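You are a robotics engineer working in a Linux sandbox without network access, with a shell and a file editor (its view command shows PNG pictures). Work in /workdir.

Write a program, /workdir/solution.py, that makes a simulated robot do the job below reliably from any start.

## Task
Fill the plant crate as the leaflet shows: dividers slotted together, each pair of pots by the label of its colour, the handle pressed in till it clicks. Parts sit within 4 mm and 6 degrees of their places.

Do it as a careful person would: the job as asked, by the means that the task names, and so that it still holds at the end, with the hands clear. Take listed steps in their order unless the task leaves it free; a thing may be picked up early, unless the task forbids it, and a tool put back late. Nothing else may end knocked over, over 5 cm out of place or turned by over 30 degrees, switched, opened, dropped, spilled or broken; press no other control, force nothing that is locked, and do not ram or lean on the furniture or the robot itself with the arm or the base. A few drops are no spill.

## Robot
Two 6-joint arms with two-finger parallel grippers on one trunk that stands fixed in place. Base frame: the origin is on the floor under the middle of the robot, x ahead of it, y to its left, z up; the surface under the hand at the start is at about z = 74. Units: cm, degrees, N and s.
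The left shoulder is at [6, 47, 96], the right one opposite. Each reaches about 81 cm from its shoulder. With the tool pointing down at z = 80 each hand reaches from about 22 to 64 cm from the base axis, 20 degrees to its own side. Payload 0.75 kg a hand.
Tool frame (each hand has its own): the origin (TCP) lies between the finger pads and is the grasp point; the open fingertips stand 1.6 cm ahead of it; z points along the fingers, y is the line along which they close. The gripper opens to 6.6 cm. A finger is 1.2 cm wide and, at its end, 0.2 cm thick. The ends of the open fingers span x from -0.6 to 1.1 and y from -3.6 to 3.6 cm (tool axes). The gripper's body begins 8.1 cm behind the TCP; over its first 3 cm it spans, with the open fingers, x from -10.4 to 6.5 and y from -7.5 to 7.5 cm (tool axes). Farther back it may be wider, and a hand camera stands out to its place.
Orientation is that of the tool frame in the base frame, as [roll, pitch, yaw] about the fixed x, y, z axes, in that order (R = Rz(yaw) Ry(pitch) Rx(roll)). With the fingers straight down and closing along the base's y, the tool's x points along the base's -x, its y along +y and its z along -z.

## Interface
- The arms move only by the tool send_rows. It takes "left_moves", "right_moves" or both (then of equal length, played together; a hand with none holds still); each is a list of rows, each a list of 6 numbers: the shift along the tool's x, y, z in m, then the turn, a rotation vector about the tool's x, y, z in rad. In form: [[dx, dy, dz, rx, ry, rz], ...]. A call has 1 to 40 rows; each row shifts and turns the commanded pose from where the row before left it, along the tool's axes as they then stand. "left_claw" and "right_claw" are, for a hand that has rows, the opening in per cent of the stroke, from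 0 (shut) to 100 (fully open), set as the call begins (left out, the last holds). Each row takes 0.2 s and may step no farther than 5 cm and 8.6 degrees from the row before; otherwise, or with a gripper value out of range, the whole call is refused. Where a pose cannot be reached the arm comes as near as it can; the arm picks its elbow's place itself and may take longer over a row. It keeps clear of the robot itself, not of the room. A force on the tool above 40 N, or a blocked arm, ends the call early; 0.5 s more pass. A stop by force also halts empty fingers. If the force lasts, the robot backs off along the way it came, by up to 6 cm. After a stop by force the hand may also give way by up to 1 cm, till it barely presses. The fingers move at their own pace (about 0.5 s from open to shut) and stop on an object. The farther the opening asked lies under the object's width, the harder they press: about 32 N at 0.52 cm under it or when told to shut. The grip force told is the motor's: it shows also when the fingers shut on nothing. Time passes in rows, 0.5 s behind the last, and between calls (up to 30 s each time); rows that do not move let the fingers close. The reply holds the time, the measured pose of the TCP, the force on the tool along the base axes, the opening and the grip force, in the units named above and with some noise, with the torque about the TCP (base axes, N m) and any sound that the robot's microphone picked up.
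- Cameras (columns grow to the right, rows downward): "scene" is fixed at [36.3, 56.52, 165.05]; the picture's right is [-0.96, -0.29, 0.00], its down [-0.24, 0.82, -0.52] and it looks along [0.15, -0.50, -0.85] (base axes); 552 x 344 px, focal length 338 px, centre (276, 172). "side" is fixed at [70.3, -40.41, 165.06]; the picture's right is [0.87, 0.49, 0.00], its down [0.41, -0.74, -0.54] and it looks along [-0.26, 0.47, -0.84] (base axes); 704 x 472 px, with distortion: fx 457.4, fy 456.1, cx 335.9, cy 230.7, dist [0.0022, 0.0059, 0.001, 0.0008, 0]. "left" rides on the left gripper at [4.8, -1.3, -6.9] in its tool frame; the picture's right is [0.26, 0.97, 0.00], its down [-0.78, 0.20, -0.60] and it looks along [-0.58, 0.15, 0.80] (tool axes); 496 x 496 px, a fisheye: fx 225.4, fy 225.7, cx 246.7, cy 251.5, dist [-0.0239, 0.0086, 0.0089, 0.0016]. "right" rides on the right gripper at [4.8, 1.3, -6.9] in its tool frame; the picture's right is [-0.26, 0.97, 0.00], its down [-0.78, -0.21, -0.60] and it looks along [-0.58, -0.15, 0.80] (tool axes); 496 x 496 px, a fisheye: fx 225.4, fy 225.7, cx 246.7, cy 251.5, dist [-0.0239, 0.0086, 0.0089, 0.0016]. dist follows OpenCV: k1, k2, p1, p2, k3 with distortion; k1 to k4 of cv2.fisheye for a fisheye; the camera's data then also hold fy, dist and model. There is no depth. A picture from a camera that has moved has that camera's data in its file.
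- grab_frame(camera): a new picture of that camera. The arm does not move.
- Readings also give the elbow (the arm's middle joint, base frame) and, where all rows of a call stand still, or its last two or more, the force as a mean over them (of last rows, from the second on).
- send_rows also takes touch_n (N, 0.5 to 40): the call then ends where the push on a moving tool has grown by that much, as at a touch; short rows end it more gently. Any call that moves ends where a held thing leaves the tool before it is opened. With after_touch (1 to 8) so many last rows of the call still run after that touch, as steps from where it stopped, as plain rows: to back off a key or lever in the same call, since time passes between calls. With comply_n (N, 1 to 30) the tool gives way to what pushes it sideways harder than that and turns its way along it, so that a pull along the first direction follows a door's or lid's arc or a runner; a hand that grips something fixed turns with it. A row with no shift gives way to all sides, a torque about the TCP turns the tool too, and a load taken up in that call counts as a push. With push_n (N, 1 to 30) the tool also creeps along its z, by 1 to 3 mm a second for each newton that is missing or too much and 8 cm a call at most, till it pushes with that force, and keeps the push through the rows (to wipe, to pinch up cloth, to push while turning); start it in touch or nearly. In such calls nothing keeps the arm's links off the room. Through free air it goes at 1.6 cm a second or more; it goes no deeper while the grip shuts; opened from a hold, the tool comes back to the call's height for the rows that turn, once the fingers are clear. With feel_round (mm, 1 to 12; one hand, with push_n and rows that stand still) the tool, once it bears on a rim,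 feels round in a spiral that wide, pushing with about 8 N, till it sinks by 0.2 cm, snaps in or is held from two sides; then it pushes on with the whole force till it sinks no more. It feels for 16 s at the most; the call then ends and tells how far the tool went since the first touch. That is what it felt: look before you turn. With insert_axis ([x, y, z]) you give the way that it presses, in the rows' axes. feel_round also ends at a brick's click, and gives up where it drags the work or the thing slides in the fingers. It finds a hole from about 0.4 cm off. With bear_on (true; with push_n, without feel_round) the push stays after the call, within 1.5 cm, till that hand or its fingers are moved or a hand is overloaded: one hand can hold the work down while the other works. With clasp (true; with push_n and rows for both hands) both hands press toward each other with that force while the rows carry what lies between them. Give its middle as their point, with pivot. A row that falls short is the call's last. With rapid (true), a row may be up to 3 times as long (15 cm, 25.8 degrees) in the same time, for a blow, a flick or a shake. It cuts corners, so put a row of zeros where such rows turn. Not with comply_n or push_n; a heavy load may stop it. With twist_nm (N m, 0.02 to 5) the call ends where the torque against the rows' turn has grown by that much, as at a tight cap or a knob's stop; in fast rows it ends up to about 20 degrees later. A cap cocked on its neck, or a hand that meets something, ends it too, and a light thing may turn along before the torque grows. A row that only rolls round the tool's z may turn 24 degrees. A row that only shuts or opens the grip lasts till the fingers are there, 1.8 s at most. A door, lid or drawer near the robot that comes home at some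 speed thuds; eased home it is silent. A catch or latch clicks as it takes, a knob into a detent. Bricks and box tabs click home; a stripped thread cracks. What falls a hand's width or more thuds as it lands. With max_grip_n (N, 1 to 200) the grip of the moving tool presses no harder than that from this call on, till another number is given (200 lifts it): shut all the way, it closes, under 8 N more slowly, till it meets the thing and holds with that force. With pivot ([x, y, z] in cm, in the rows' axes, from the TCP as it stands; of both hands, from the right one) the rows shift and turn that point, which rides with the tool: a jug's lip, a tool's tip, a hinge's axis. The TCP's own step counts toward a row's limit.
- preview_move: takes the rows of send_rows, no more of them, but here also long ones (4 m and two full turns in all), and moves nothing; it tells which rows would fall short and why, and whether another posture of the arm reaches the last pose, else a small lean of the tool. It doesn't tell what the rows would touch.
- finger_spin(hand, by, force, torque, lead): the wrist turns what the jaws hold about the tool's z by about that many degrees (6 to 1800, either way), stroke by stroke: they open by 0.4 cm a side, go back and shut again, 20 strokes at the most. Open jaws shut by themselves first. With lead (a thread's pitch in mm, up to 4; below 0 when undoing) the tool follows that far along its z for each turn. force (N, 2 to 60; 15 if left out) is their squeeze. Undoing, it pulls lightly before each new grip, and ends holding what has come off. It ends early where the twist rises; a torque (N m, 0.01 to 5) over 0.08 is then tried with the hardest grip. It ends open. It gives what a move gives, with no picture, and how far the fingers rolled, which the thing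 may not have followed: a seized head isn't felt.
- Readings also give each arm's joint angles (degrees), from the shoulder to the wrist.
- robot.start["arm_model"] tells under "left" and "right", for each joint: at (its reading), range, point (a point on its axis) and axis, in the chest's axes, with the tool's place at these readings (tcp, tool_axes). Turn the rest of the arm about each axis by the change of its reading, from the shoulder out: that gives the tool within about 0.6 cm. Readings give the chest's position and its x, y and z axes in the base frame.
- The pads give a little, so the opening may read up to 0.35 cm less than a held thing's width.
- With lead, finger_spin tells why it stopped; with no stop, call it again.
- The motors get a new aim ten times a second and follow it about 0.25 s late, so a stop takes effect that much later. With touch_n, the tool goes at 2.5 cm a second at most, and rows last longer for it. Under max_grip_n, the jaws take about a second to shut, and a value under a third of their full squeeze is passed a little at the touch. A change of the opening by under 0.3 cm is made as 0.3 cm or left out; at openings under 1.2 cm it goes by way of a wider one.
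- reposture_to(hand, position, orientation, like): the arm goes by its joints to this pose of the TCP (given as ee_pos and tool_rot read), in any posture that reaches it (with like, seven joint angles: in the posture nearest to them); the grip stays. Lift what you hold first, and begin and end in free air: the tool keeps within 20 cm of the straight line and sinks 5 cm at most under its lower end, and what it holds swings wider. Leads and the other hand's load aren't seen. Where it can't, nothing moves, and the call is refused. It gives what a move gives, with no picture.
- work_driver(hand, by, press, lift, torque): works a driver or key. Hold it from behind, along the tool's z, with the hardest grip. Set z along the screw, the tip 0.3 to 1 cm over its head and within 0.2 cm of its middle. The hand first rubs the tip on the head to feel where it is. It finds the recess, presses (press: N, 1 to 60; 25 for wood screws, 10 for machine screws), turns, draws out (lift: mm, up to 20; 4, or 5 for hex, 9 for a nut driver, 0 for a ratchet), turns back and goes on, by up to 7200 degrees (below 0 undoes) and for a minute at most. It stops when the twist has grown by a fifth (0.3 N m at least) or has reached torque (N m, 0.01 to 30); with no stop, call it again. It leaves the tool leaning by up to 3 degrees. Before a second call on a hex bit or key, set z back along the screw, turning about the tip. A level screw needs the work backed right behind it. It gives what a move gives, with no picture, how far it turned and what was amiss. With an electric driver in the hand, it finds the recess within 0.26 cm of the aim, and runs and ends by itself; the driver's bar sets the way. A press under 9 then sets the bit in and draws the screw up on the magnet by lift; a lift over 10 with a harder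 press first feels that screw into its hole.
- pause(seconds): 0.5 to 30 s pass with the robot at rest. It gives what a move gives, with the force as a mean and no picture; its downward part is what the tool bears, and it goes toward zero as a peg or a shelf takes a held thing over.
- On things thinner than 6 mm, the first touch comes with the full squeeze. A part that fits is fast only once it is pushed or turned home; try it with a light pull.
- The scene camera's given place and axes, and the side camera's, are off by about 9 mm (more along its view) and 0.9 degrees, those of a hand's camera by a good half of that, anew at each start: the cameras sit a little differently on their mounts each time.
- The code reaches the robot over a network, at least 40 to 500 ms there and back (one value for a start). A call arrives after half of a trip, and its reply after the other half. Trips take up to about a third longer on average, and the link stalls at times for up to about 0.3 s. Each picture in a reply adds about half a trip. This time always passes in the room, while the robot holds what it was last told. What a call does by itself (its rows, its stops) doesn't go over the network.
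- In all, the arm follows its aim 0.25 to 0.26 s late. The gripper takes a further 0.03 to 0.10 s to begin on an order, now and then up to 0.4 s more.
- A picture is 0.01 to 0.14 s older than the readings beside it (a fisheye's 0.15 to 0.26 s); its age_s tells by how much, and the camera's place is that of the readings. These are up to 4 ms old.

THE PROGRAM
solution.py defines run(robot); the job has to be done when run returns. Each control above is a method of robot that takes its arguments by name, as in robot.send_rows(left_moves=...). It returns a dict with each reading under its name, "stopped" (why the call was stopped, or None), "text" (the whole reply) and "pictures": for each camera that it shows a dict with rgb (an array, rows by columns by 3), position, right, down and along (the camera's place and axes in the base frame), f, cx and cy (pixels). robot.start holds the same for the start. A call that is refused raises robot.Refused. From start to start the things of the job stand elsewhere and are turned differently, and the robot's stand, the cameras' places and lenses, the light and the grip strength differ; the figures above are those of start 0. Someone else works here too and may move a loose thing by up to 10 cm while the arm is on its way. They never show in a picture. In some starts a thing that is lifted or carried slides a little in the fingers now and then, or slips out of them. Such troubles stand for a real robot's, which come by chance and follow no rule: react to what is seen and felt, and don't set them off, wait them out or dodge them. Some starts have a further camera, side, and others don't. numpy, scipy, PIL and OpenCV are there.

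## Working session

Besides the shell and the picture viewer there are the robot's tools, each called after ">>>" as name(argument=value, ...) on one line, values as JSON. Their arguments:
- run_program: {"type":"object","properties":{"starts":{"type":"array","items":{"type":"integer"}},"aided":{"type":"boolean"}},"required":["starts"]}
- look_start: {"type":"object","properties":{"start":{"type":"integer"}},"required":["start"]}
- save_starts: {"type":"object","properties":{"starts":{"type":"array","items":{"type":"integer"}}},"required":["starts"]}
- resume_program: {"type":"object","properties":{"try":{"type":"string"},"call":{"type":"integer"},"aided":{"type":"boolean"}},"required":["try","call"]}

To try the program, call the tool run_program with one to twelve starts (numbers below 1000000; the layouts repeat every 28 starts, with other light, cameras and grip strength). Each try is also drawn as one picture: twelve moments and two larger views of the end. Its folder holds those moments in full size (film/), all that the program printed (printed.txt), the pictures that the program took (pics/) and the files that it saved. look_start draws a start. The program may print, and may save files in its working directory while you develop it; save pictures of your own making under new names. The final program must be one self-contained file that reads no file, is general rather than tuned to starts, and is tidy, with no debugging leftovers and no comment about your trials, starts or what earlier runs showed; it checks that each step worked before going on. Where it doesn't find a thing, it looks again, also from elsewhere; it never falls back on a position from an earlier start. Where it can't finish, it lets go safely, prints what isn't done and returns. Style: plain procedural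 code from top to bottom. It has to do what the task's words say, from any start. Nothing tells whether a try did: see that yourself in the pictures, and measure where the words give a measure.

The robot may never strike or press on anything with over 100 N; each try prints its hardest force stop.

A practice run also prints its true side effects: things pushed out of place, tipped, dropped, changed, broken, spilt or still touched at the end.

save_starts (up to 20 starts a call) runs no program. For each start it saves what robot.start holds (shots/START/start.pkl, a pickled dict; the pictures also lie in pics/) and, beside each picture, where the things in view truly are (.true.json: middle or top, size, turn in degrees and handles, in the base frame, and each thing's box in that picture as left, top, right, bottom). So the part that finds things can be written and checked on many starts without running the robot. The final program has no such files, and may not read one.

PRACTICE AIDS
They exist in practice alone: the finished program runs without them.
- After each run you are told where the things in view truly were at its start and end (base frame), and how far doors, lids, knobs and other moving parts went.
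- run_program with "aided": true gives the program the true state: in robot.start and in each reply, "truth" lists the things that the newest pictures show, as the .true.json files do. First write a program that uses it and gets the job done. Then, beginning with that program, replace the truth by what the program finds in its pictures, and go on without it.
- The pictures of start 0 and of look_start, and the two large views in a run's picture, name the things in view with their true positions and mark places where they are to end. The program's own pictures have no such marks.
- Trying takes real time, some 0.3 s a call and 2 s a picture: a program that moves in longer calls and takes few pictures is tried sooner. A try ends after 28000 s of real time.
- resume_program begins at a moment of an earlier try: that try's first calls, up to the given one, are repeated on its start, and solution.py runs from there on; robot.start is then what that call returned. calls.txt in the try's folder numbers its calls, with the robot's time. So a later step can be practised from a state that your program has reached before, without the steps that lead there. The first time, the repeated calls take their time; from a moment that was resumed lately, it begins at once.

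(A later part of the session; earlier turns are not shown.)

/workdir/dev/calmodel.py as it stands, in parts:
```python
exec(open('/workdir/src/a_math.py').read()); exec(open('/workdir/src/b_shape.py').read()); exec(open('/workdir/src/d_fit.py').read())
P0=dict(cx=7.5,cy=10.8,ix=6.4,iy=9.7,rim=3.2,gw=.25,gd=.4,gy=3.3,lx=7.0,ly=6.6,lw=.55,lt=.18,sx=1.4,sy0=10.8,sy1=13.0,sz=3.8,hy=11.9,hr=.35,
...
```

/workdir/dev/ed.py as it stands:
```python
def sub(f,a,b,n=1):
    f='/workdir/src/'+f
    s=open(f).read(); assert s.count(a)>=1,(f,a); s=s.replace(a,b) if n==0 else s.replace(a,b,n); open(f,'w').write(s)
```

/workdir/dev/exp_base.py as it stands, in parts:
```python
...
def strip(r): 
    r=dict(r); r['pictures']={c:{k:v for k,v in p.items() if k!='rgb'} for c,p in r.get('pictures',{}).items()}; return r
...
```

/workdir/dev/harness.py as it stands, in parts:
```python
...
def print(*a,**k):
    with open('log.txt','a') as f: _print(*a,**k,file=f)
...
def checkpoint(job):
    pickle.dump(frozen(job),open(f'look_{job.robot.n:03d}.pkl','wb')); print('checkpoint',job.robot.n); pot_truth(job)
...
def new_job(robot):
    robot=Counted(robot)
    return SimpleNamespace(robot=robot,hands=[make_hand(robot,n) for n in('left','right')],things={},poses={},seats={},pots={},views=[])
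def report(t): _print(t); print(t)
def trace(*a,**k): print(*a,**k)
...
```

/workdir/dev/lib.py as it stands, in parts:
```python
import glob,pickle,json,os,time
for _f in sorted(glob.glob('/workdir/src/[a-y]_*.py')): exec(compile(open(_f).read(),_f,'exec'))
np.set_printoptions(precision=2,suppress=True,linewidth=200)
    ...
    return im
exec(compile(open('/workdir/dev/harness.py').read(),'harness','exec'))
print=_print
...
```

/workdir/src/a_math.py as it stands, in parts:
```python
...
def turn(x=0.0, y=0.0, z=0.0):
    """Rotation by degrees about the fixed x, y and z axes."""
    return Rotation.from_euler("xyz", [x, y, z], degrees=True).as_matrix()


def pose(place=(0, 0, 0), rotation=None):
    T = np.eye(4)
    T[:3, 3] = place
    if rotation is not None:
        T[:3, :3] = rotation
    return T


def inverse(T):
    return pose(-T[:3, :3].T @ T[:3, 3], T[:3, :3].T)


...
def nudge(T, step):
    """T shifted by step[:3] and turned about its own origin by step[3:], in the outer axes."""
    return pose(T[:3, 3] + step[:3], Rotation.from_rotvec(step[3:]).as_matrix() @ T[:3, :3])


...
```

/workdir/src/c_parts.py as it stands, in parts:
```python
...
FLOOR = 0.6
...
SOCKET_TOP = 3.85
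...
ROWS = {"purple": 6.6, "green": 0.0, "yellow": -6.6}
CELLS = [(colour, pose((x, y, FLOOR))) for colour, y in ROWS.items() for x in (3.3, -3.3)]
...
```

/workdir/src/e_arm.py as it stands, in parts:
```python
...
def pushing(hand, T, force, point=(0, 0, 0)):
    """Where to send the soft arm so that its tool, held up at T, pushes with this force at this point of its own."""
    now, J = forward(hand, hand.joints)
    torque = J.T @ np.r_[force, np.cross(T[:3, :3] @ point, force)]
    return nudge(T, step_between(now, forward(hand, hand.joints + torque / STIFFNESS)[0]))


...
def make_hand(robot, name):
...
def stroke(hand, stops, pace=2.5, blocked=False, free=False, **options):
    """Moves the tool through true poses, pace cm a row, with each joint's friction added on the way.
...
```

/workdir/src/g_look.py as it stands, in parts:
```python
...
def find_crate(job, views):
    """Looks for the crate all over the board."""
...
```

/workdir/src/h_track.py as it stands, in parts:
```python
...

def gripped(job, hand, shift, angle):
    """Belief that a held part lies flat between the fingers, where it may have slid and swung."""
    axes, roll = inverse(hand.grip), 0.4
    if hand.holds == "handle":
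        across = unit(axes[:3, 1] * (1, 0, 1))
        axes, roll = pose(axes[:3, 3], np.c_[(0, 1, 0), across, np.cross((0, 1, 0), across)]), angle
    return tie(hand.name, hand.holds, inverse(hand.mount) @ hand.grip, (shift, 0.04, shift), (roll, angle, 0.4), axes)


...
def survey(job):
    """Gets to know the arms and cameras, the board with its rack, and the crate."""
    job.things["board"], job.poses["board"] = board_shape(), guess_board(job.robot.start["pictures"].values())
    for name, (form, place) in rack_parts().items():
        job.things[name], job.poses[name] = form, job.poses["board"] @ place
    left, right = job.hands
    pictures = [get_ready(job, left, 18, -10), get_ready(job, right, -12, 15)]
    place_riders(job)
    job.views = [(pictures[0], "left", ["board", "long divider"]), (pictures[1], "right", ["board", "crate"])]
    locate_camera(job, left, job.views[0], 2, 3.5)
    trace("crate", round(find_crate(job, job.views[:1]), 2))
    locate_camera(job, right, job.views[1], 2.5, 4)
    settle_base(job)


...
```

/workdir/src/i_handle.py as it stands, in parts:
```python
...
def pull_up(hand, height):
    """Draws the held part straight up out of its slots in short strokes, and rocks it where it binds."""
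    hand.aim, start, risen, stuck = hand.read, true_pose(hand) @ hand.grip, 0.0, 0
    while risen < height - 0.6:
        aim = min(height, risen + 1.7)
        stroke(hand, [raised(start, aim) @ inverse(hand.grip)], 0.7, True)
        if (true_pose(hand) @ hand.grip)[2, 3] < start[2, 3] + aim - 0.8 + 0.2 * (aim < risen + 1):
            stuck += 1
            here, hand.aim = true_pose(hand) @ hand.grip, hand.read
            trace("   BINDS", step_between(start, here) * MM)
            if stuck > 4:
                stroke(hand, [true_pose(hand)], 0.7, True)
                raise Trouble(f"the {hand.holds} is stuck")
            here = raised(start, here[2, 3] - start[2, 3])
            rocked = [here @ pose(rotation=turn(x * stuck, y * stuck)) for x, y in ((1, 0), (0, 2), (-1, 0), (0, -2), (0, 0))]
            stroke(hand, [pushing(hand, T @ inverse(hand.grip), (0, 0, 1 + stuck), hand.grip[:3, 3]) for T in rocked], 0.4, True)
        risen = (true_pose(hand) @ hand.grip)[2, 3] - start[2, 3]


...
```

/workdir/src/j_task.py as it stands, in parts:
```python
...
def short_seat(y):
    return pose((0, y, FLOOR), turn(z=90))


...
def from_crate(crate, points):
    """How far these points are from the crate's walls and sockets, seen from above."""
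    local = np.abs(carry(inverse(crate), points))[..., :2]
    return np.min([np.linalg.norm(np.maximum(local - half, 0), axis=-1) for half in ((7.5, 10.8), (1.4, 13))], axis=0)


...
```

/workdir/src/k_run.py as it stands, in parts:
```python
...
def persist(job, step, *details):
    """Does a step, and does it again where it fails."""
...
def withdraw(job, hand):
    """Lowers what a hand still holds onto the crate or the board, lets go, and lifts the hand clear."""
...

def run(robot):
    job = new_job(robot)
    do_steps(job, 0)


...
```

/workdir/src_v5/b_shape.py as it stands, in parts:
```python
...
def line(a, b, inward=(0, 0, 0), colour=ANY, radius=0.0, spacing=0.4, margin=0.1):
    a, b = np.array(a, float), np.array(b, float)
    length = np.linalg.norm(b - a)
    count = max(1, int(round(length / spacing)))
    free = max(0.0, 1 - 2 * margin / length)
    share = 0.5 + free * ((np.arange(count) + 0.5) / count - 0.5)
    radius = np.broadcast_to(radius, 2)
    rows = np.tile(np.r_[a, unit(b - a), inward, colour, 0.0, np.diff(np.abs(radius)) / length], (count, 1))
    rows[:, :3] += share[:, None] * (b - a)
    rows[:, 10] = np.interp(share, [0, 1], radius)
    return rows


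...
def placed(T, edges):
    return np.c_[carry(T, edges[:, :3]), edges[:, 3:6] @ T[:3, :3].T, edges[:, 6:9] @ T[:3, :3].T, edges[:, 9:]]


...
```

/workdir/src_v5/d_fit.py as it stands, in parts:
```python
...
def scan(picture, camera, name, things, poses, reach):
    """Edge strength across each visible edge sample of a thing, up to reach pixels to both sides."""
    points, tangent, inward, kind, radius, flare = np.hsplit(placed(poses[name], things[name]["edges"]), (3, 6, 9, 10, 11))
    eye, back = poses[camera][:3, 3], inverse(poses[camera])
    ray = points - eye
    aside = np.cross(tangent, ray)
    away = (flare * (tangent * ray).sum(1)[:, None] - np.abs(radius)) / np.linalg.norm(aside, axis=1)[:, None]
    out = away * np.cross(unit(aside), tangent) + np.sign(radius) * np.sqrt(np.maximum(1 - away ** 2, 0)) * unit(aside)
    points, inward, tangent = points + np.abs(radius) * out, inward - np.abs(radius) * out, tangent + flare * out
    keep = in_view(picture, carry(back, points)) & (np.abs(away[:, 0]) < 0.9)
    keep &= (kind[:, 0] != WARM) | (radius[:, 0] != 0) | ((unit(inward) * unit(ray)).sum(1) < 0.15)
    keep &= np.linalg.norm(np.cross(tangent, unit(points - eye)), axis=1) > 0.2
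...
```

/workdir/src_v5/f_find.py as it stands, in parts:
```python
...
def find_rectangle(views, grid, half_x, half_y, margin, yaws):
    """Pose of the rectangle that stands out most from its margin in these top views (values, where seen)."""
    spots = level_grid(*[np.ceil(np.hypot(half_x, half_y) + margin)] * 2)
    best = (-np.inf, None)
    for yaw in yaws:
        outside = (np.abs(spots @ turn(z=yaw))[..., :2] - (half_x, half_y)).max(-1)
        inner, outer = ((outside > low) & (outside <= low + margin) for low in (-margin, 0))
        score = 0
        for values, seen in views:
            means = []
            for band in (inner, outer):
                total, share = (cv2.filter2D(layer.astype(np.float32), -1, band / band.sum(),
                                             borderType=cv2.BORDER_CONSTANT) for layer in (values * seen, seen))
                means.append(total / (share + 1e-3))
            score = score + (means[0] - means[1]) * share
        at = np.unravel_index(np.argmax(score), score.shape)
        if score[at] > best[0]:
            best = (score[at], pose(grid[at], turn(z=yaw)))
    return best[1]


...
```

```bash
cd /workdir; cat src/j_task.py
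```

```text
# ---------------------------------------------------------------- grasps and seats

SOCKET_DEPTH = 2.2
GLINT = (0.06, 0.05)  # how far from their true place the handle's shiny legs appear
CREEP = 0.12  # how far the soft arm carries a pot outward as it sets it down
POT_WIDTH = 4.42
NARROW = 5.8


def short_grasp(lean):
    return fingertips_at((0, 2.0, 0.9), facing(-90, lean))


def long_grasp(lean):
    return fingertips_at((0, 5.2, 1.35), facing(-90, lean))


def label_grasp(lean):
    return fingertips_at((0, lean / 50 - 0.2, 5.6 + lean / 24), facing(-90, lean))


def wall_grasp(lean):
    return fingertips_at((-6.96, min(5.0, lean / 3), RIM - 1.6), facing(-90, lean))


def handle_grasp(lean):
    return pose((0, 1.0, HANDLE_BAR), turn(y=-lean) @ facing(-90, -4)) @ pose((-0.28, 0, -0.2))


def press_grasp(lean):
    """The fingertips astride the handle's bar."""
    return pose((0, 0, HANDLE_BAR + 0.85), facing(-90, lean)) @ pose((-0.775 if lean > 0 else 0.2, 0, -TIP))


def pot_grasp(lean):
    return pose((0, 0, 3.9), facing(0, lean)) @ pose((-0.2, 0, -0.8))


def short_seat(y):
    return pose((0, y, FLOOR), turn(z=90))


def label_seat(colour):
    return pose((6.97, ROWS[colour], FLOOR))


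def turned_to(hand, T, yaw=0.0):
    """An upright pot's pose, turned so that its x points away from the hand's shoulder, or by yaw beside that."""
    away = T[:2, 3] - hand.points[SHOULDER, :2]
    return pose(T[:3, 3], turn(z=np.degrees(np.arctan2(away[1], away[0])) + yaw - heading(T)) @ T[:3, :3])


# ---------------------------------------------------------------- pots


def upright(job, name):
    return job.poses[name][2, 2] > 0.9


def pot_stays(job, name):
    level = pose((0, 0, 2.2), job.poses[name][:3, :3].T @ job.poses["board"][:3, :3])
    return stays(job, name, (0.6, 0.6, 0.02), (0.05, 0.05, 0.1 if abs(job.poses[name][2, 2]) > 0.9 else 8), level)


def room_for(job, name, T, gap):
    """How much room the open gripper has on its way to the pose T at a pot."""
    return clearance(job, np.vstack([carry(backed(T, back), gripper_points(gap)) for back in (0, 1, 2.5, 4.5)]), [name])


def hand_for(job, name):
    """The hand that handles a pot: the right one, unless it is a long way off and the left one is nearer."""
    left, right = (np.linalg.norm(job.poses[name][:3, 3] - hand.points[SHOULDER]) for hand in job.hands)
    return job.hands[not (right > 71.5 and left < right)]


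def seek_pot(job, hand, name):
    """Finds a pot afresh, beginning over the place where it was last."""
    last = turned_to(hand, pose((*job.poses[name][:2, 3], BOARD_TOP)))
    forget(job, name)
    travel(job, hand, [reachable(hand, last @ backed(pot_grasp(15), 13), REACH)], gap=STROKE)
    look(job, [hand])
    gather_pots(job)


def pick_pot(job, hand, name, place):
    """Takes an upright pot by its rim, with a lean that also reaches that place, from a side that leaves room."""
    gap, options = NARROW if from_crate(job.poses["crate"], job.poses[name][:3, 3]) < 1 else STROKE, []
    for yaw in range(-105, 106, 15):
        T = turned_to(hand, job.poses[name], yaw)
        lean = best_lean(hand, pot_grasp, [T, place], 10)
        cramped = max(0, 0.7 - room_for(job, name, T @ pot_grasp(lean), gap))
        options.append((abs(yaw) / 3 + abs(lean - 10) + 60 * (cramped + overreach(hand, T @ pot_grasp(lean))), T, lean))
    _, job.poses[name], lean = min(options, key=lambda option: option[0])
    job.seats.pop(name, None)
    take(job, hand, name, pot_grasp(lean), pot_stays, gap, POT_WIDTH, SOFT_GRIP, 8.5)


def righting_grasps(job, hand, name, slants):
    """The roomiest grasps within reach on a fallen pot, those that suit standing it up first."""
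    options = []
    for slant, roll, flip in product(slants, (0, -12, 12, -24, 24), (0, 1)):
        grasp = pose(rotation=turn(z=roll + 180 * flip)) @ pot_grasp(-slant if flip else slant)
        T = job.poses[name] @ grasp
        if attainable(hand, T) and attainable(hand, backed(T, 4.5)):
            room = min(1.2, room_for(job, name, T, NARROW))
            options.append((abs(slant - 47) + abs(roll) + 10 * flip, room, grasp))
    enough = max([0.3] + [room for _, room, _ in options]) - 0.3
    return [grasp for _, room, grasp in sorted(options, key=lambda option: option[0]) if room > enough]


def way_to_right(job, hand, name):
    """A grasp on a fallen pot and a free place for it: upright, or failing that on its side with the plant
    toward the shoulder. A pot that stands on its head is tilted so far that it topples onto its side."""
    shoulder, on_head = hand.points[SHOULDER], job.poses[name][2, 2] < -0.9
    spots = free_spots(job, hand, shoulder + 66 * unit(job.poses[name][:3, 3] - shoulder), [name], 5)
    goals = [[pose(rotation=turn(z=yaw)) for yaw in (0, -30, 30, -60, 60, -90, 90, -120, 120)],
             [lying(180 + yaw) for yaw in (0, -25, 25, -50, 50)]]
    if on_head:
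        goals = [[pose((0, 0, 2.6), turn(y=115, z=yaw)) @ pose((0, 0, -3.9)) for yaw in (180, 90, -90, 0)]]
    for spin in (0, 90, -90, 180) if on_head else (0,):
        if on_head:
            job.poses[name] = turned_to(hand, job.poses[name], spin)
        grasps = righting_grasps(job, hand, name, range(159, 181, 7) if on_head else range(40, 126, 7))
        for stances in goals:
            for grasp, spot, stance in product(grasps[:12], spots[::1 + len(spots) // 6], stances):
                place = turned_to(hand, pose(spot, job.poses["board"][:3, :3])) @ stance
                T = place @ grasp
                if attainable(hand, T) and attainable(hand, raised(T, 7)) and room_for(job, name, T, NARROW) > 1.2:
                    return grasp, place
    hand.lost = name
    raise Trouble("a pot lies where the hand can't stand it up")


def stand_pots_up(job):
    """Sees to it that all six pots are known and upright."""
    for _ in range(6):
        if len(job.pots) < 6:
            gather_pots(job)
        name = next((name for name in job.pots if not upright(job, name)), None)
        if name is None:
            return
        hand = hand_for(job, name)
        grasp, place = way_to_right(job, hand, name)
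        take(job, hand, name, grasp, pot_stays, NARROW, POT_WIDTH, SOFT_GRIP, 8.5)
        set_down(job, hand, place, NARROW)
        seek_pot(job, hand, name)
    raise Trouble("a pot doesn't stay upright")


def standing_place(job, hand, name, near, goal=None):
    """The nearest free place for a pot that is also out of the crate's way to its goal."""
    for spot in free_spots(job, hand, near, [name], 5):
        if goal is None or from_way(job, goal, spot) > 6:
            return turned_to(hand, pose(spot, job.poses["board"][:3, :3]))
    raise Trouble("there is no room for a pot beside the crate")


def park_pot(job, name, goal=None):
    """Takes a pot out of a wrong cell, or out of the crate's way to its goal."""
    hand = hand_for(job, name)
    place = standing_place(job, hand, name, job.poses[name][:3, 3], goal)
    pick_pot(job, hand, name, place)
    set_down(job, hand, place, STROKE)
    if look(job, [hand], [pot_stays(job, name)])[name] < 0.4:
        hand.lost = name
        raise Trouble("a pot didn't stay where it was set down")


def pot_for(job, index):
    """The pot for a cell: each goes by its colour, and one that is in a cell keeps it."""
    names = list(job.pots)
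    merit = [[job.pots[name][list(ROWS).index(colour)] / (job.pots[name].sum() + 5)
              + 0.3 * (apart(job.poses["crate"] @ cell, job.poses[name]) < 2)
              for name in names] for colour, cell in CELLS]
    return names[linear_sum_assignment(merit, maximize=True)[1][index]]


def pot_error(job, name, cell):
    return np.linalg.norm(off_seat(job, name, cell, np.zeros(3))[:2]) if name in job.seats else np.inf


def plant_pot(job, index):
    cell = CELLS[index][1]
    stand_pots_up(job)
    name = pot_for(job, index)
    if pot_error(job, name, cell) < 0.26:
        return
    for other in job.pots:
        if other != name and pot_error(job, other, cell) < 3:
            park_pot(job, other)
    hand = job.hands[1] if name in job.seats else hand_for(job, name)
    seat = inverse(job.poses["crate"]) @ turned_to(hand, job.poses["crate"] @ cell)
    pick_pot(job, hand, name, job.poses["crate"] @ raised(seat, 3))
    travel(job, hand, [holding_at(job, hand, seat, (0, 0, 3.6))], 7.5)
    look(job, [hand])
    for _ in range(3):
        move(hand, [holding_at(job, hand, seat, (0, 0, 0.4))], 0.2, 0.8)
        look(job, [hand])
        off = feet_of(job, hand, seat, np.zeros(3))
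        trace("   pot over", off * 10)
        if np.linalg.norm(off[:2]) < 0.18:
            break
    if np.linalg.norm(off) > 1.2:
        raise Trouble("a pot doesn't go into its cell")
    stroke(hand, [holding_at(job, hand, seat, (-CREEP, 0, -0.15))], 0.3, True)
    leave_in(job, hand, NARROW, [hand], (0.3, 0.3, 0.05), 0.3)
    trace(name, "seated", step_between(seat, job.seats[name]) * MM)
    if pot_error(job, name, cell) > 0.26:
        raise Trouble("a pot stands off the middle of its cell")


def check_pots(job):
    """Looks at all six pots in the crate, and sets right those that have been pushed."""
    right = job.hands[1]
    stand_pots_up(job)
    make_way(job, right)
    travel(job, right, [turned_to(right, job.poses["crate"]) @ pose((-4, 0, 14), facing(0, 10))], gap=STROKE)
    look(job, [right], [seated(job, name, (0.15, 0.15, 0.03), 0.2) for name in job.pots if name in job.seats])
    trace("pots", [round(10 * pot_error(job, pot_for(job, k), cell), 1) for k, (_, cell) in enumerate(CELLS)])
    for index, (_, cell) in enumerate(CELLS):
        if pot_error(job, pot_for(job, index), cell) > 0.3:
            plant_pot(job, index)


# ---------------------------------------------------------------- the crate


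def from_crate(crate, points):
    """How far these points are from the crate's walls and sockets, seen from above."""
    local = np.abs(carry(inverse(crate), points))[..., :2]
    return np.min([np.linalg.norm(np.maximum(local - half, 0), axis=-1) for half in ((7.5, 10.8), (1.4, 13))], axis=0)


def from_way(job, goal, points):
    """How far these points are from the area that the crate sweeps on its way to the goal."""
    step = step_between(job.poses["crate"], goal)
    return np.min([from_crate(nudge(job.poses["crate"], step * part), points) for part in np.linspace(0, 1, 12)], axis=0)


def awkwardness(job, crate):
    """How much the hands must lean to fill the crate at this pose; up to 1 is fine."""
    left, right = job.hands
    need = max(stretch(left, crate @ short_seat(-3.3) @ short_grasp(26)),
               stretch(left, crate @ label_seat("yellow") @ label_grasp(34)),
               stretch(right, turned_to(right, crate @ CELLS[0][1]) @ pot_grasp(30)))
    return max(0.6, 1 + (need - REACH) / 9)


def work_place(job):
    """Pose of the crate on the board at which the arms reach all that goes into it without much lean."""
    board, best = job.poses["board"], (np.inf, None)
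    rack = carry(board, [(x, RACK_Y - 10.5, 0) for x in (-12, -11, -10, 5)])
    pots = np.array([job.poses[name][:3, 3] for name in job.pots])
    toil = np.array([0.4 if hand_for(job, name) is job.hands[0] else 0.04 for name in job.pots])
    for x in np.arange(-9.5, 2, 0.5):
        for y in np.arange(-10, 7, 0.5):
            for yaw in (0, 4, 8, 12):
                crate = board @ pose((x, y, 0), turn(z=yaw))
                way = np.linalg.norm(crate[:2, 3] - job.poses["crate"][:2, 3])
                cost = awkwardness(job, crate) + 0.005 * way + 0.002 * yaw + 0.03 * max(0, -8 - x + yaw / 6)
                if cost < best[0] and from_crate(crate, rack).min() > 1.0:
                    cost += toil[from_way(job, crate, pots) < 4].sum()
                    best = min(best, (cost, crate), key=lambda option: option[0])
    return best[1]


def shift_crate(job):
    """Draws the crate by its near wall to where both arms reach it well."""
    left, right = job.hands
    stand_pots_up(job)
    goal = work_place(job)
    for name in list(job.pots):
        if from_way(job, goal, job.poses[name][:3, 3]) < 4:
            park_pot(job, name, goal)
    make_way(job, left, goal)
    grasp = wall_grasp(best_lean(left, wall_grasp, [job.poses["crate"], goal]))
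    travel(job, left, [raised(job.poses["crate"] @ grasp, 4.5)], gap=3.6)
    expected = job.poses["crate"]
    look(job, [left, right])
    if np.abs(step_between(expected, job.poses["crate"])).max() > 1:
        raise Trouble("the crate has been moved")
    notice_moves(job, (goal + expected)[:3, 3] / 2, 22)
    move(left, [raised(job.poses["crate"] @ grasp, 2.5), job.poses["crate"] @ grasp], 0.35, 1.0)
    set_gap(left, 0, max_grip_n=HARD_GRIP)
    trace("   gap", left.gap)
    if abs(left.gap - 1.05) < 0.25:
        grip = inverse(true_pose(left)) @ job.poses["crate"]
        stroke(left, [raised(true_pose(left), 0.3), raised(goal, 0.3) @ inverse(grip), goal @ inverse(grip)],
               [0.3, 1.2, 0.3], True)
        now = inverse(job.poses["board"]) @ true_pose(left) @ grip
        job.poses["crate"] = job.poses["board"] @ pose((*now[:2, 3], 0), turn(z=heading(now)))
    let_go(job, left, 3.6)
    look(job, [left, right])
    trace("crate at", step_between(goal, job.poses["crate"]) * DEG, awkwardness(job, goal), awkwardness(job, job.poses["crate"]))
    if awkwardness(job, job.poses["crate"]) > max(0.9, awkwardness(job, goal) + 0.15):
        raise Trouble("the crate didn't come within reach")


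# ---------------------------------------------------------------- dividers, labels and handle


def fetch(job, name, mouth, grasp_at, lean, width, gap, tip=0.0):
    """Takes a part from where it stands and brings it over its opening in the crate."""
    left, right = job.hands
    if left.holds != name:
        tip = pose(rotation=turn(y=tip))
        places = [raised(job.poses[name] @ tip, 3), job.poses["crate"] @ raised(mouth, 0.6)]
        take(job, left, name, grasp_at(best_lean(left, grasp_at, places, lean)), racked, gap, width, HARD_GRIP, tip=tip)
        pull_up(left, 3.4)
    travel(job, left, [holding_at(job, left, mouth, (0, 0, 2.0))])
    look(job, [left, right])
    checkpoint(job)


def in_line(off):
    return (np.abs(off[:, :2]) < (0.3, 0.4)).all()


def entered(job, mouth, feet):
    """Tells whether the held part's feet are in their openings."""
    look(job, job.hands)
    off = feet_of(job, job.hands[0], mouth, feet)
    trace("   entered", off.ravel() * 10)
    return off[:, 2].max() < -0.4 and in_line(off)


def draw_out(job, mouth, feet):
    """Lifts the held part till its feet are clear of their openings."""
    left = job.hands[0]
    pull_up(left, 1.2 - feet_of(job, left, mouth, feet)[:, 2].min())


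def tip_in(job, mouth, feet, edge, sway, effort):
    """Tilts the held plate, sets its low edge down short of the opening, slides it across and to and fro
    so that it drops in, and stands it up."""
    left, side = job.hands[0], np.sign(edge)
    pivot, tilt = np.array([edge, 0, 0]), turn(y=15 * side)
    move(left, [holding_at(job, left, mouth, (-0.25 * side, 0, 0.6), tilt=tilt, pivot=pivot)], 0.25, 1.0)
    look(job, job.hands)
    trace("   hover", feet_of(job, left, mouth, feet + pivot).ravel() * 10)
    way = [(-0.22, 0, 0.3, 0, 0), (-0.22, 0, 0, 0, 0.8), (0.05, 0, 0, 2.2, 1.2), (0.05, sway, -0.1, 1.5, 1.6),
           (0.05, -sway, -0.1, 1.2, 1.8)]
    stops = [holding_at(job, left, mouth, (x * side, y, z), (across * side * effort, 0, -down * effort), tilt, pivot)
             for x, y, z, across, down in way]
    stops.append(holding_at(job, left, mouth, (0, 0, -0.6), (0.5 * side, 0, -2)))
    stroke(left, stops, [0.3, 0.25, 0.2, 0.25, 0.25, 0.4], True)
    return entered(job, mouth, feet)


def lower_plate(job, seat, feet):
    """Lowers the held plate, wiggling it where it catches. Tells whether it reached its seat."""
    left, wiggle = job.hands[0], []
    for attempt in range(4):
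        way = wiggle + [(0, 0, 0)]
        stroke(left, [holding_at(job, left, seat, offset, (0, 0, -1.5 - attempt)) for offset in way], 0.3, True)
        look(job, job.hands)
        off = feet_of(job, left, seat, feet)
        trace("   lowered", off.ravel() * 10)
        if not in_line(off) or off[:, 2].min() < -0.45:
            break
        if off[:, 2].max() < 0.42 and off[:, 2].mean() < (0.32 if attempt else 0.2):
            return True
        size, depth = 0.2 + 0.05 * attempt, off[:, 2].mean() - 0.2
        wiggle = [(x * size, y * size, depth) for x, y in ((0, 1), (0, -1), (1, 0), (-1, 0), (1, 1), (-1, -1))]
    return False


def fit_plate(job, name, seat, feet, edge, sway):
    """Brings the held divider or label into its seat and leaves it there."""
    mouth = raised(seat, RIM - FLOOR)
    for attempt in range(5):
        if tip_in(job, mouth, feet, edge, sway, 1 + 0.2 * attempt) and lower_plate(job, seat, feet):
            break
        draw_out(job, mouth, feet)
    else:
        raise Trouble(f"the {name} doesn't go in")
    leave_in(job, job.hands[0], 2.0, job.hands, (0.07, 0.07, 0.2), 1.0)
    trace(name, "seated", step_between(seat, job.seats[name]) * MM)
    if off_seat(job, name, seat, feet)[:, 2].mean() > 0.33:
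        raise Trouble(f"the {name} stands too high")


def fit_divider(job, name, seat, grasp_at, half, edge, tip=0.0):
    fetch(job, name, raised(seat, RIM - FLOOR), grasp_at, 10, 0.33, 2.4, tip)
    fit_plate(job, name, seat, np.array([(0, half, 0), (0, -half, 0)]), edge, 0.3)


def fit_label(job, colour):
    name, seat = job.labels[colour], label_seat(colour)
    fetch(job, name, raised(seat, RIM - FLOOR), label_grasp, 16, 0.22, 2.4)
    fit_plate(job, name, seat, np.zeros((1, 3)), -0.145, 0.0)


def fit_handle(job):
    """Stands the handle in its sockets."""
    left, right = job.hands
    mouth, feet = pose((0, 0, SOCKET_TOP)), np.array([(0, HANDLE_LEG, 0), (0, -HANDLE_LEG, 0)])
    fetch(job, "handle", mouth, handle_grasp, 15, 1.72, 4.5)
    for _ in range(6):
        for _ in range(3):
            move(left, [holding_at(job, left, mouth, (*GLINT, 0.6))], 0.15, 0.5)
            look(job, job.hands)
            off = feet_of(job, left, mouth, feet)
            trace("   hover", off.ravel() * 10)
            if np.abs(off[:, :2] - GLINT).max() < 0.17:
                break
            if off[:, 2].min() < 0.15:
                draw_out(job, mouth, feet)
        stroke(left, [holding_at(job, left, mouth, (*GLINT, -1.0))], 0.25, True)
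        if entered(job, mouth, feet):
            break
        draw_out(job, mouth, feet)
    else:
        raise Trouble("the handle doesn't go into its sockets")
    left.heard = ""
    stroke(left, [holding_at(job, left, mouth, (0, 0, -SOCKET_DEPTH), (0, 0, -2))], 0.4, True)
    look(job, job.hands)
    leave_in(job, left, 4.5, job.hands, 0.15, 1.0)
    trace("handle seated", step_between(raised(mouth, -SOCKET_DEPTH), job.seats["handle"]) * MM)
    if off_seat(job, "handle", mouth, feet)[:, 2].max() > -1:
        raise Trouble("the handle doesn't stand in both sockets")


def press_handle(job):
    """Presses on the handle's bar, harder and harder, till it clicks."""
    left, right = job.hands
    if "snap" in left.heard:
        return
    grasp = press_grasp(best_lean(left, press_grasp, [raised(job.poses["handle"], 2)], 5))
    move(left, [raised(job.poses["handle"] @ grasp, 2)], 0.5, 1.5, gap=1.1)
    look(job, job.hands, [seated(job, "handle", 0.1, 0.7)])
    move(left, [raised(job.poses["handle"] @ grasp, 0.4)], 0.2, 0.6)
    stroke(left, [raised(job.poses["handle"] @ grasp, -0.3)], 0.3, True)
    top, start = command_for(left, left.read, left.joints), left.read
    for force in range(12, 45, 6):
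        reply = send(left, [pushing(left, top, (0, 0, -force + less)) for less in (4, 2, 0, 0)])
        trace("   press", force, step_between(start, left.read) * MM, reply["left_contact_force"], left.gap)
        if "snap" in left.heard or reply["short"] or left.read[2, 3] < start[2, 3] - 2:
            break
    send(left, [pushing(left, top, (0, 0, -force / 2)), top])
    left.aim = start
    stroke(left, [raised(true_pose(left), 4)], 1.5)
    look(job, job.hands, [seated(job, "handle", 0.15, 1.0)])
    trace("handle pressed", step_between(pose((0, 0, SOCKET_TOP - SOCKET_DEPTH)), job.seats["handle"]) * MM, left.heard)
    if "snap" not in left.heard:
        raise Trouble("the handle hasn't clicked")


def label_colours(job):
    """Which label has which colour; two have to be seen clearly."""
    head = np.array([(0, y, z) for y in np.linspace(-1.6, 1.6, 7) for z in (6.8, 7.4, 8.0)])
    names, votes, left = [name for name in job.things if name.startswith("label")], 0, job.hands[0]
    for along, yaw in ((27, 0), (33, -20), (24, 20), (30, 0)):
        votes = votes + np.array([tint_of(job, job.views, carry(job.poses[name], head),
                                          ({key: job.things[key] for key in job.things if key != name}, job.poses))[:3]
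                                  for name in names])
        trace("label votes", votes.round().tolist())
        rows, colours = linear_sum_assignment(votes, maximize=True)
        if np.median(votes[rows, colours]) > 8:
            return {list(ROWS)[colour]: name for name, colour in zip(names, colours)}
        travel(job, left, [lookout(job, left, along, yaw) @ pose((6, 0, 0))])
        look(job, [left], [racked(job, name) for name in names])
    raise Trouble("the labels' colours can't be told")
```

```bash
cd /workdir; cp -r src src_v6; cat dev/ed.py; cat dev/sum.sh; ls runs | tail -5; grep -n "trace\|checkpoint" src/*.py | wc -l; awk 'length>120 {print FILENAME": "FNR": "length}' src/*.py
```

```text
def sub(f,a,b,n=1):
    f='/workdir/src/'+f
    s=open(f).read(); assert s.count(a)>=1,(f,a); s=s.replace(a,b) if n==0 else s.replace(a,b,n); open(f,'w').write(s)
#!/bin/sh
# sum.sh run : the unusual lines of each log
for d in /workdir/runs/$1*; do echo "== $(basename $d)"; grep -E "TROUBLE|ADRIFT|FREE|BINDS|SLIDE|STOP|KEY|CRATE|Stopped" $d/log.txt | grep -vE "heard snap|stops so far|KEY.*stopped in" | cut -c1-${2:-140} | head -${3:-30}; done
042_start8
043_start0
044_start2
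045_start2
046_start0
34
src/d_fit.py: 66: 123
src/g_look.py: 207: 136
src/i_handle.py: 119: 126
src/i_handle.py: 120: 129
src/j_task.py: 238: 121
src/j_task.py: 295: 129
```

```bash
cd /workdir; grep -h "TROUBLE" runs/03[0-9]*/log.txt runs/04*/log.txt | sed 's/TROUBLE [0-9]* //' | sort | uniq -c | sort -rn | head -30; echo; grep -l "slipped" runs/*/log.txt; echo; grep -h "SLIDE" runs/035*/log.txt runs/042*/log.txt | awk '{print $2}' | sort | uniq -c
```

```text
     21 a pot stands off the middle of its cell
      7 not all six pots are to be seen
      5 a pot lies where the hand can't stand it up
      4 the right hand has met something on its way
      3 the pot 3 slipped out of the fingers
      3 the pot 2 is not where it was
      3 the fingers missed the pot 6
      3 the fingers missed the pot 2
      3 the fingers missed the pot 1
      2 the pot 6 is not where it was
      2 the pot 5 slipped out of the fingers
      2 the pot 5 is not where it was
      2 the pot 3 is not where it was
      2 the fingers missed the pot 3
      1 the pot 6 slipped out of the fingers
      1 the pot 6 is not to be seen in the crate
      1 the pot 1 slipped out of the fingers
      1 the pot 1 is not where it was
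      1 the left hand has met something on its way
      1 the label 1 doesn't go in
      1 a pot has been moved
      1 a pot doesn't go into its cell
      1 TROUBLE the pot 5 slipped out of the fingers

runs/032_start16/log.txt
runs/032_start4/log.txt
runs/032_start6/log.txt
runs/032_start8/log.txt
runs/033_start4/log.txt
runs/042_start26/log.txt
runs/042_start3/log.txt
runs/042_start6/log.txt

      4 first
     11 handle
      5 label
      3 long
      4 pot
      3 second
```

```bash
cd /workdir; cat > dev/e1.py <<'EOF'
import sys; sys.path.insert(0,'/workdir/dev')
from ed import sub
s=open('/workdir/src/k_run.py').read()
i=s.index('def run(robot):')
s=s[:i]+'''def job_steps():
    """The steps of the job in their order: what each is called, its function, and what that is given."""
    steps = [("finding the kit", take_stock), ("finding the pots", gather_pots),
             ("bringing the crate within reach", shift_crate),
             ("first short divider", fit_divider, "first short divider", short_seat(-3.3), short_grasp, 6.7, 0.2),
             ("second short divider", fit_divider, "second short divider", short_seat(3.3), short_grasp, 6.7, 0.2),
             ("long divider", fit_divider, "long divider", pose((0, 0, FLOOR)), long_grasp, 10, -0.2, -5)]
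    steps += [(f"{colour} pot", plant_pot, index) for index, (colour, _) in enumerate(CELLS)]
    steps += [("centring the pots", check_pots)]
    steps += [(f"{colour} label", fit_label, colour) for colour in reversed(ROWS)]
    return steps + [("handle", fit_handle), ("pressing the handle home", press_handle)]


def run(robot):
    job = SimpleNamespace(robot=robot, hands=[make_hand(robot, name) for name in ("left", "right")],
                          things={}, poses={}, seats={}, pots={}, views=[])
    steps = job_steps()
    for done, (_, *step) in enumerate(steps):
        try:
            persist(job, *step)
        except (Trouble, robot.Refused) as trouble:
            print(f"Stopped: {trouble}. Not done: {', '.join(what for what, *_ in steps[done:])}.")
            break
    else:
        print("The crate is filled and its handle has clicked home.")
    for hand in job.hands:
        try:
            withdraw(job, hand)
        except (Trouble, robot.Refused) as trouble:
            print(f"The {hand.name} hand may not be clear: {trouble}.")
'''
open('/workdir/src/k_run.py','w').write(s)
sub('h_track.py','''    trace("crate", round(find_crate(job, job.views[:1]), 2))
''','''    find_crate(job, job.views[:1])
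''') if 'trace("crate", round(find_crate' in open('/workdir/src/h_track.py').read() else print('not in h')
EOF
python3 dev/e1.py; grep -n 'trace("crate", round' src/*.py; cat >> dev/harness.py <<'EOF'
def run(robot):
    do_steps(new_job(robot),0)
def do_steps(job, first, last=99):
    steps=job_steps()
    for done, (what, *step) in enumerate(steps):
        if not first <= done < last:
            continue
        try:
            persist(job, *step)
            trace("STEP", done, what, end=" ")
            checkpoint(job)
        except (Trouble, job.robot.Refused) as trouble:
            report(f"Stopped, as {trouble}. Not done: {', '.join(step[0] for step in steps[done:])}.")
            break
    for hand in job.hands:
        withdraw(job, hand)
EOF
grep -n "trace\|checkpoint" src/*.py | cut -c1-110
```

```text
src/e_arm.py:198:    trace_free(free, hand.name[0], short * MM)
src/e_arm.py:200:        trace("   ADRIFT", hand.name, short * MM)
src/g_look.py:87:    trace("locate", camera, attempt, round(best[0], 2))
src/g_look.py:207:        trace("  pot?", place[:2], round(merit[at], 2), round(met, 2), carry(inverse(board),
src/h_track.py:41:        trace_slide(hand, inverse(tool) @ best[1])
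src/h_track.py:62:        trace("   CRATE?", met, seen, step_between(expected["crate"], poses["crate"]) * DEG)
src/h_track.py:86:            trace_slide(hand, inverse(tool) @ poses[hand.holds])
src/h_track.py:97:    trace_look(job, tally)
src/h_track.py:125:        trace(hand.name, "cal", round(met, 2))
src/h_track.py:156:    trace(name, carry(inverse(job.poses["board"]), T[:3, 3]), round(T[2, 2], 2), votes.roun
src/h_track.py:168:            trace("  in cell?", round(met, 2), votes.round())
src/i_handle.py:93:    trace("   grasp miss", step_between(T, true_pose(hand)) * MM)
src/i_handle.py:96:        trace("   gap", hand.gap)
src/i_handle.py:114:            trace("   BINDS", step_between(start, here) * MM)
src/j_task.py:201:        trace("   pot over", off * 10)
src/j_task.py:208:    trace(name, "seated", step_between(seat, job.seats[name]) * MM)
src/j_task.py:220:    trace("pots", [round(10 * pot_error(job, pot_for(job, k), cell), 1) for k, (_, cell) in 
src/j_task.py:286:    trace("   gap", left.gap)
src/j_task.py:295:    trace("crate at", step_between(goal, job.poses["crate"]) * DEG, awkwardness(job, goal), 
src/j_task.py:313:    checkpoint(job)
src/j_task.py:324:    trace("   entered", off.ravel() * 10)
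src/j_task.py:341:    trace("   hover", feet_of(job, left, mouth, feet + pivot).ravel() * 10)
src/j_task.py:359:        trace("   lowered", off.ravel() * 10)
src/j_task.py:379:    trace(name, "seated", step_between(seat, job.seats[name]) * MM)
src/j_task.py:405:            trace("   hover", off.ravel() * 10)
src/j_task.py:420:    trace("handle seated", step_between(raised(mouth, -SOCKET_DEPTH), job.seats["handle"]) *
src/j_task.py:438:        trace("   press", force, step_between(start, left.read) * MM, reply["left_contact_fo
src/j_task.py:445:    trace("handle pressed", step_between(pose((0, 0, SOCKET_TOP - SOCKET_DEPTH)), job.seats[
src/j_task.py:458:        trace("label votes", votes.round().tolist())
src/k_run.py:45:            trace("TROUBLE", job.robot.n, trouble)
src/k_run.py:46:            checkpoint(job)
```

```bash
cd /workdir; cat > dev/final.py <<'EOF'
import re,glob,ast,sys
text=open('/workdir/dev/head.txt').read()
for f in sorted(glob.glob('/workdir/src/[a-y]_*.py')):
    body=''.join(l for l in open(f) if not re.match(r'\s*(trace\w*|checkpoint)\(',l)).strip('\n')
    text+=body+'\n\n\n'
text=re.sub(r'\n{4,}','\n\n\n',text).rstrip('\n')+'\n'
out=sys.argv[1] if len(sys.argv)>1 else '/workdir/solution.py'
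open(out,'w').write(text)
tree=ast.parse(text)
for i,l in enumerate(text.split('\n'),1):
    if len(l)>120: print('long',i,len(l))
loads={n.id for n in ast.walk(tree) if isinstance(n,ast.Name) and isinstance(n.ctx,ast.Load)}
import builtins
top=set()
for n in tree.body:
    names=[n.name] if isinstance(n,(ast.FunctionDef,ast.ClassDef)) else [a.asname or a.name for a in n.names] if isinstance(n,(ast.Import,ast.ImportFrom)) else [x.id for t in getattr(n,'targets',[]) for x in ast.walk(t) if isinstance(x,ast.Name)]
    for x in names:
        if x in top: print('twice',x)
        top.add(x)
        if x not in loads and x!='run': print('unused top',x)
for n in tree.body:
    if isinstance(n,ast.FunctionDef):
        st={x.id for x in ast.walk(n) if isinstance(x,ast.Name) and isinstance(x.ctx,ast.Store)}|{x.arg for x in ast.walk(n) if isinstance(x,ast.arg)}|{x.name for x in ast.walk(n) if isinstance(x,ast.ExceptHandler) and x.name}
        ld={x.id for x in ast.walk(n) if isinstance(x,ast.Name) and isinstance(x.ctx,ast.Load)}
        for x in st-ld-{'_'}: print('unused',n.name,x)
        for x in ld-st-top-set(dir(builtins)): print('undefined',n.name,x)
        for x in st&top: print('shadows',n.name,x)
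print(len(text.split('\n')),'lines')
EOF
cat > dev/head.txt <<'EOF'
"""Fills the plant crate: dividers, pots, labels and handle.

The arms are soft and their readings are off by several degrees, so every fine move is steered by the hand cameras:
models of the board, the crate and the parts are fitted to the edges in their pictures. The left hand fits the
dividers, labels and handle, the right hand the pots. Each step is checked, and done again where it has failed.
"""
EOF
python3 dev/final.py /tmp/final.py
```

```text
long 346 123
long 1278 126
long 1279 129
long 1570 121
shadows line share
shadows find_rectangle share
unused gripped job
unused fit_handle right
unused press_handle right
unused persist trouble
1875 lines
```

```bash
cd /workdir; cat > dev/e2.py <<'EOF'
import sys; sys.path.insert(0,'/workdir/dev')
from ed import sub
import re
sub('d_fit.py','''    points, tangent, inward, kind, radius, flare = np.hsplit(placed(poses[name], things[name]["edges"]), (3, 6, 9, 10, 11))
''','''    edges = placed(poses[name], things[name]["edges"])
    points, tangent, inward, kind, radius, flare = np.hsplit(edges, (3, 6, 9, 10, 11))
''')
sub('i_handle.py','''            rocked = [here @ pose(rotation=turn(x * stuck, y * stuck)) for x, y in ((1, 0), (0, 2), (-1, 0), (0, -2), (0, 0))]
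            stroke(hand, [pushing(hand, T @ inverse(hand.grip), (0, 0, 1 + stuck), hand.grip[:3, 3]) for T in rocked], 0.4, True)
''','''            rocked = [here @ pose(rotation=turn(x * stuck, y * stuck)) @ inverse(hand.grip)
                      for x, y in ((1, 0), (0, 2), (-1, 0), (0, -2), (0, 0))]
            stroke(hand, [pushing(hand, T, (0, 0, 1 + stuck), hand.grip[:3, 3]) for T in rocked], 0.4, True)
''')
sub('j_task.py','''    return np.min([from_crate(nudge(job.poses["crate"], step * part), points) for part in np.linspace(0, 1, 12)], axis=0)
''','''    way = [nudge(job.poses["crate"], step * part) for part in np.linspace(0, 1, 12)]
    return np.min([from_crate(crate, points) for crate in way], axis=0)
''')
sub('b_shape.py','''    share = 0.5 + free''','''    parts = 0.5 + free''')
sub('b_shape.py','share[:, None] * (b - a)','parts[:, None] * (b - a)')
sub('b_shape.py','np.interp(share,','np.interp(parts,')
sub('f_find.py','total, share = (','total, sight = (')
sub('f_find.py','(share + 1e-3)','(sight + 1e-3)')
sub('f_find.py','means[1]) * share','means[1]) * sight')
sub('h_track.py','gripped(job, hand','gripped(hand',0)
sub('j_task.py','''    left, right = job.hands
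    mouth, feet = pose((0, 0, SOCKET_TOP))''','''    left = job.hands[0]
    mouth, feet = pose((0, 0, SOCKET_TOP))''')
sub('j_task.py','''    left, right = job.hands
    if "snap" in left.heard:''','''    left = job.hands[0]
    if "snap" in left.heard:''')
sub('k_run.py','''        except (Trouble, job.robot.Refused) as trouble:
            trace("TROUBLE", job.robot.n, trouble)
            checkpoint(job)
            if not tries_left:
                raise
''','''        except (Trouble, job.robot.Refused) as trouble:
            trace("TROUBLE", job.robot.n, trouble)
            checkpoint(job)
            if not tries_left:
                raise
            print(f"Trying again: {trouble}.")
''')
EOF
python3 dev/e2.py; grep -n "gripped(" src/*.py dev/*.py | cut -c1-120; python3 dev/final.py /tmp/final.py; grep -n -B2 -A2 "^# ----" /tmp/final.py | head -90; ./mk.sh
```

```text
src/h_track.py:8:def gripped(hand, shift, angle):
src/h_track.py:36:            met = find_again(job, job.views, gripped(hand, 0.15 * spread, 1.5 * spread))
src/h_track.py:43:    return gripped(hand, 0.2, 2)
dev/e2.py:24:sub('h_track.py','gripped(job, hand','gripped(hand',0)
dev/t_h2.py:6:    ties=[camera_stays(job,h,0.3,0.9) for h in job.hands]+[standing(job,'crate',0.4,1.5),gripped(job,L,0.3
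dev/t_held.py:10:        for slide in slides: met=find_again(job,job.views,gripped(job,hand,0.15*slide,1.5*slide))
dev/t_held.py:11:        t=refine(aimed_at(job.views,[name]),job.things,dict(job.poses),[name],[gripped(job,hand,0.15*sl
dev/t_held2.py:11:            t=refine(aimed_at(job.views,[name]),job.things,job.poses,[name],[gripped(job,hand,0.15,1.5
dev/t_held3.py:8:        met=find_again(job,job.views,gripped(job,hand,0.15,2.0))
1879 lines
16-from scipy.ndimage import gaussian_filter1d
17-
18:# ---------------------------------------------------------------- poses (4 x 4, cm)
19-
20-
--
79-
80-
81:# ---------------------------------------------------------------- shapes
82-# A shape has edges, which are looked for in pictures, and convex solids, which hide edges.
83-# An edge sample is a row: point, tangent, way into the face, kind of colour change on that way, radius, flare.
--
156-
157-
158:# ---------------------------------------------------------------- the kit, each part in its own axes
159-# Board: origin in the middle of its top. Other parts: origin in the middle of their foot.
160-# x runs across a part, y along it, z up.
--
280-
281-
282:# ---------------------------------------------------------------- fitting shapes to pictures
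283-
284-
--
478-
479-
480:# ---------------------------------------------------------------- arms
481-# A hand has three poses: as commanded, as read from its motors, and as it truly is.
482-# The command lies off the reading by the arm's sag, and on the move also by each joint's friction.
--
707-
708-
709:# ---------------------------------------------------------------- finding things from afar
710-
711-CELL = 0.5
--
757-
758-
759:# ---------------------------------------------------------------- keeping track of things
760-# job.things holds the shapes and job.poses the poses of all that is known; a hand's pose is its camera's.
761-# job.seats holds the pose in the crate of each part that is already in it.
--
1162-
1163-
1164:# ---------------------------------------------------------------- handling
1165-# A grasp is the tool's pose in a part's axes.
1166-
--
1337-
1338-
1339:# ---------------------------------------------------------------- grasps and seats
1340-
1341-SOCKET_DEPTH = 2.2
--
1389-
1390-
1391:# ---------------------------------------------------------------- pots
1392-
1393-
--
1558-
1559-
1560:# ---------------------------------------------------------------- the crate
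1561-
1562-
--
1631-
1632-
1633:# ---------------------------------------------------------------- dividers, labels and handle
1634-
1635-
--
1788-
1789-
1790:# ---------------------------------------------------------------- the job
1791-
1792-
```

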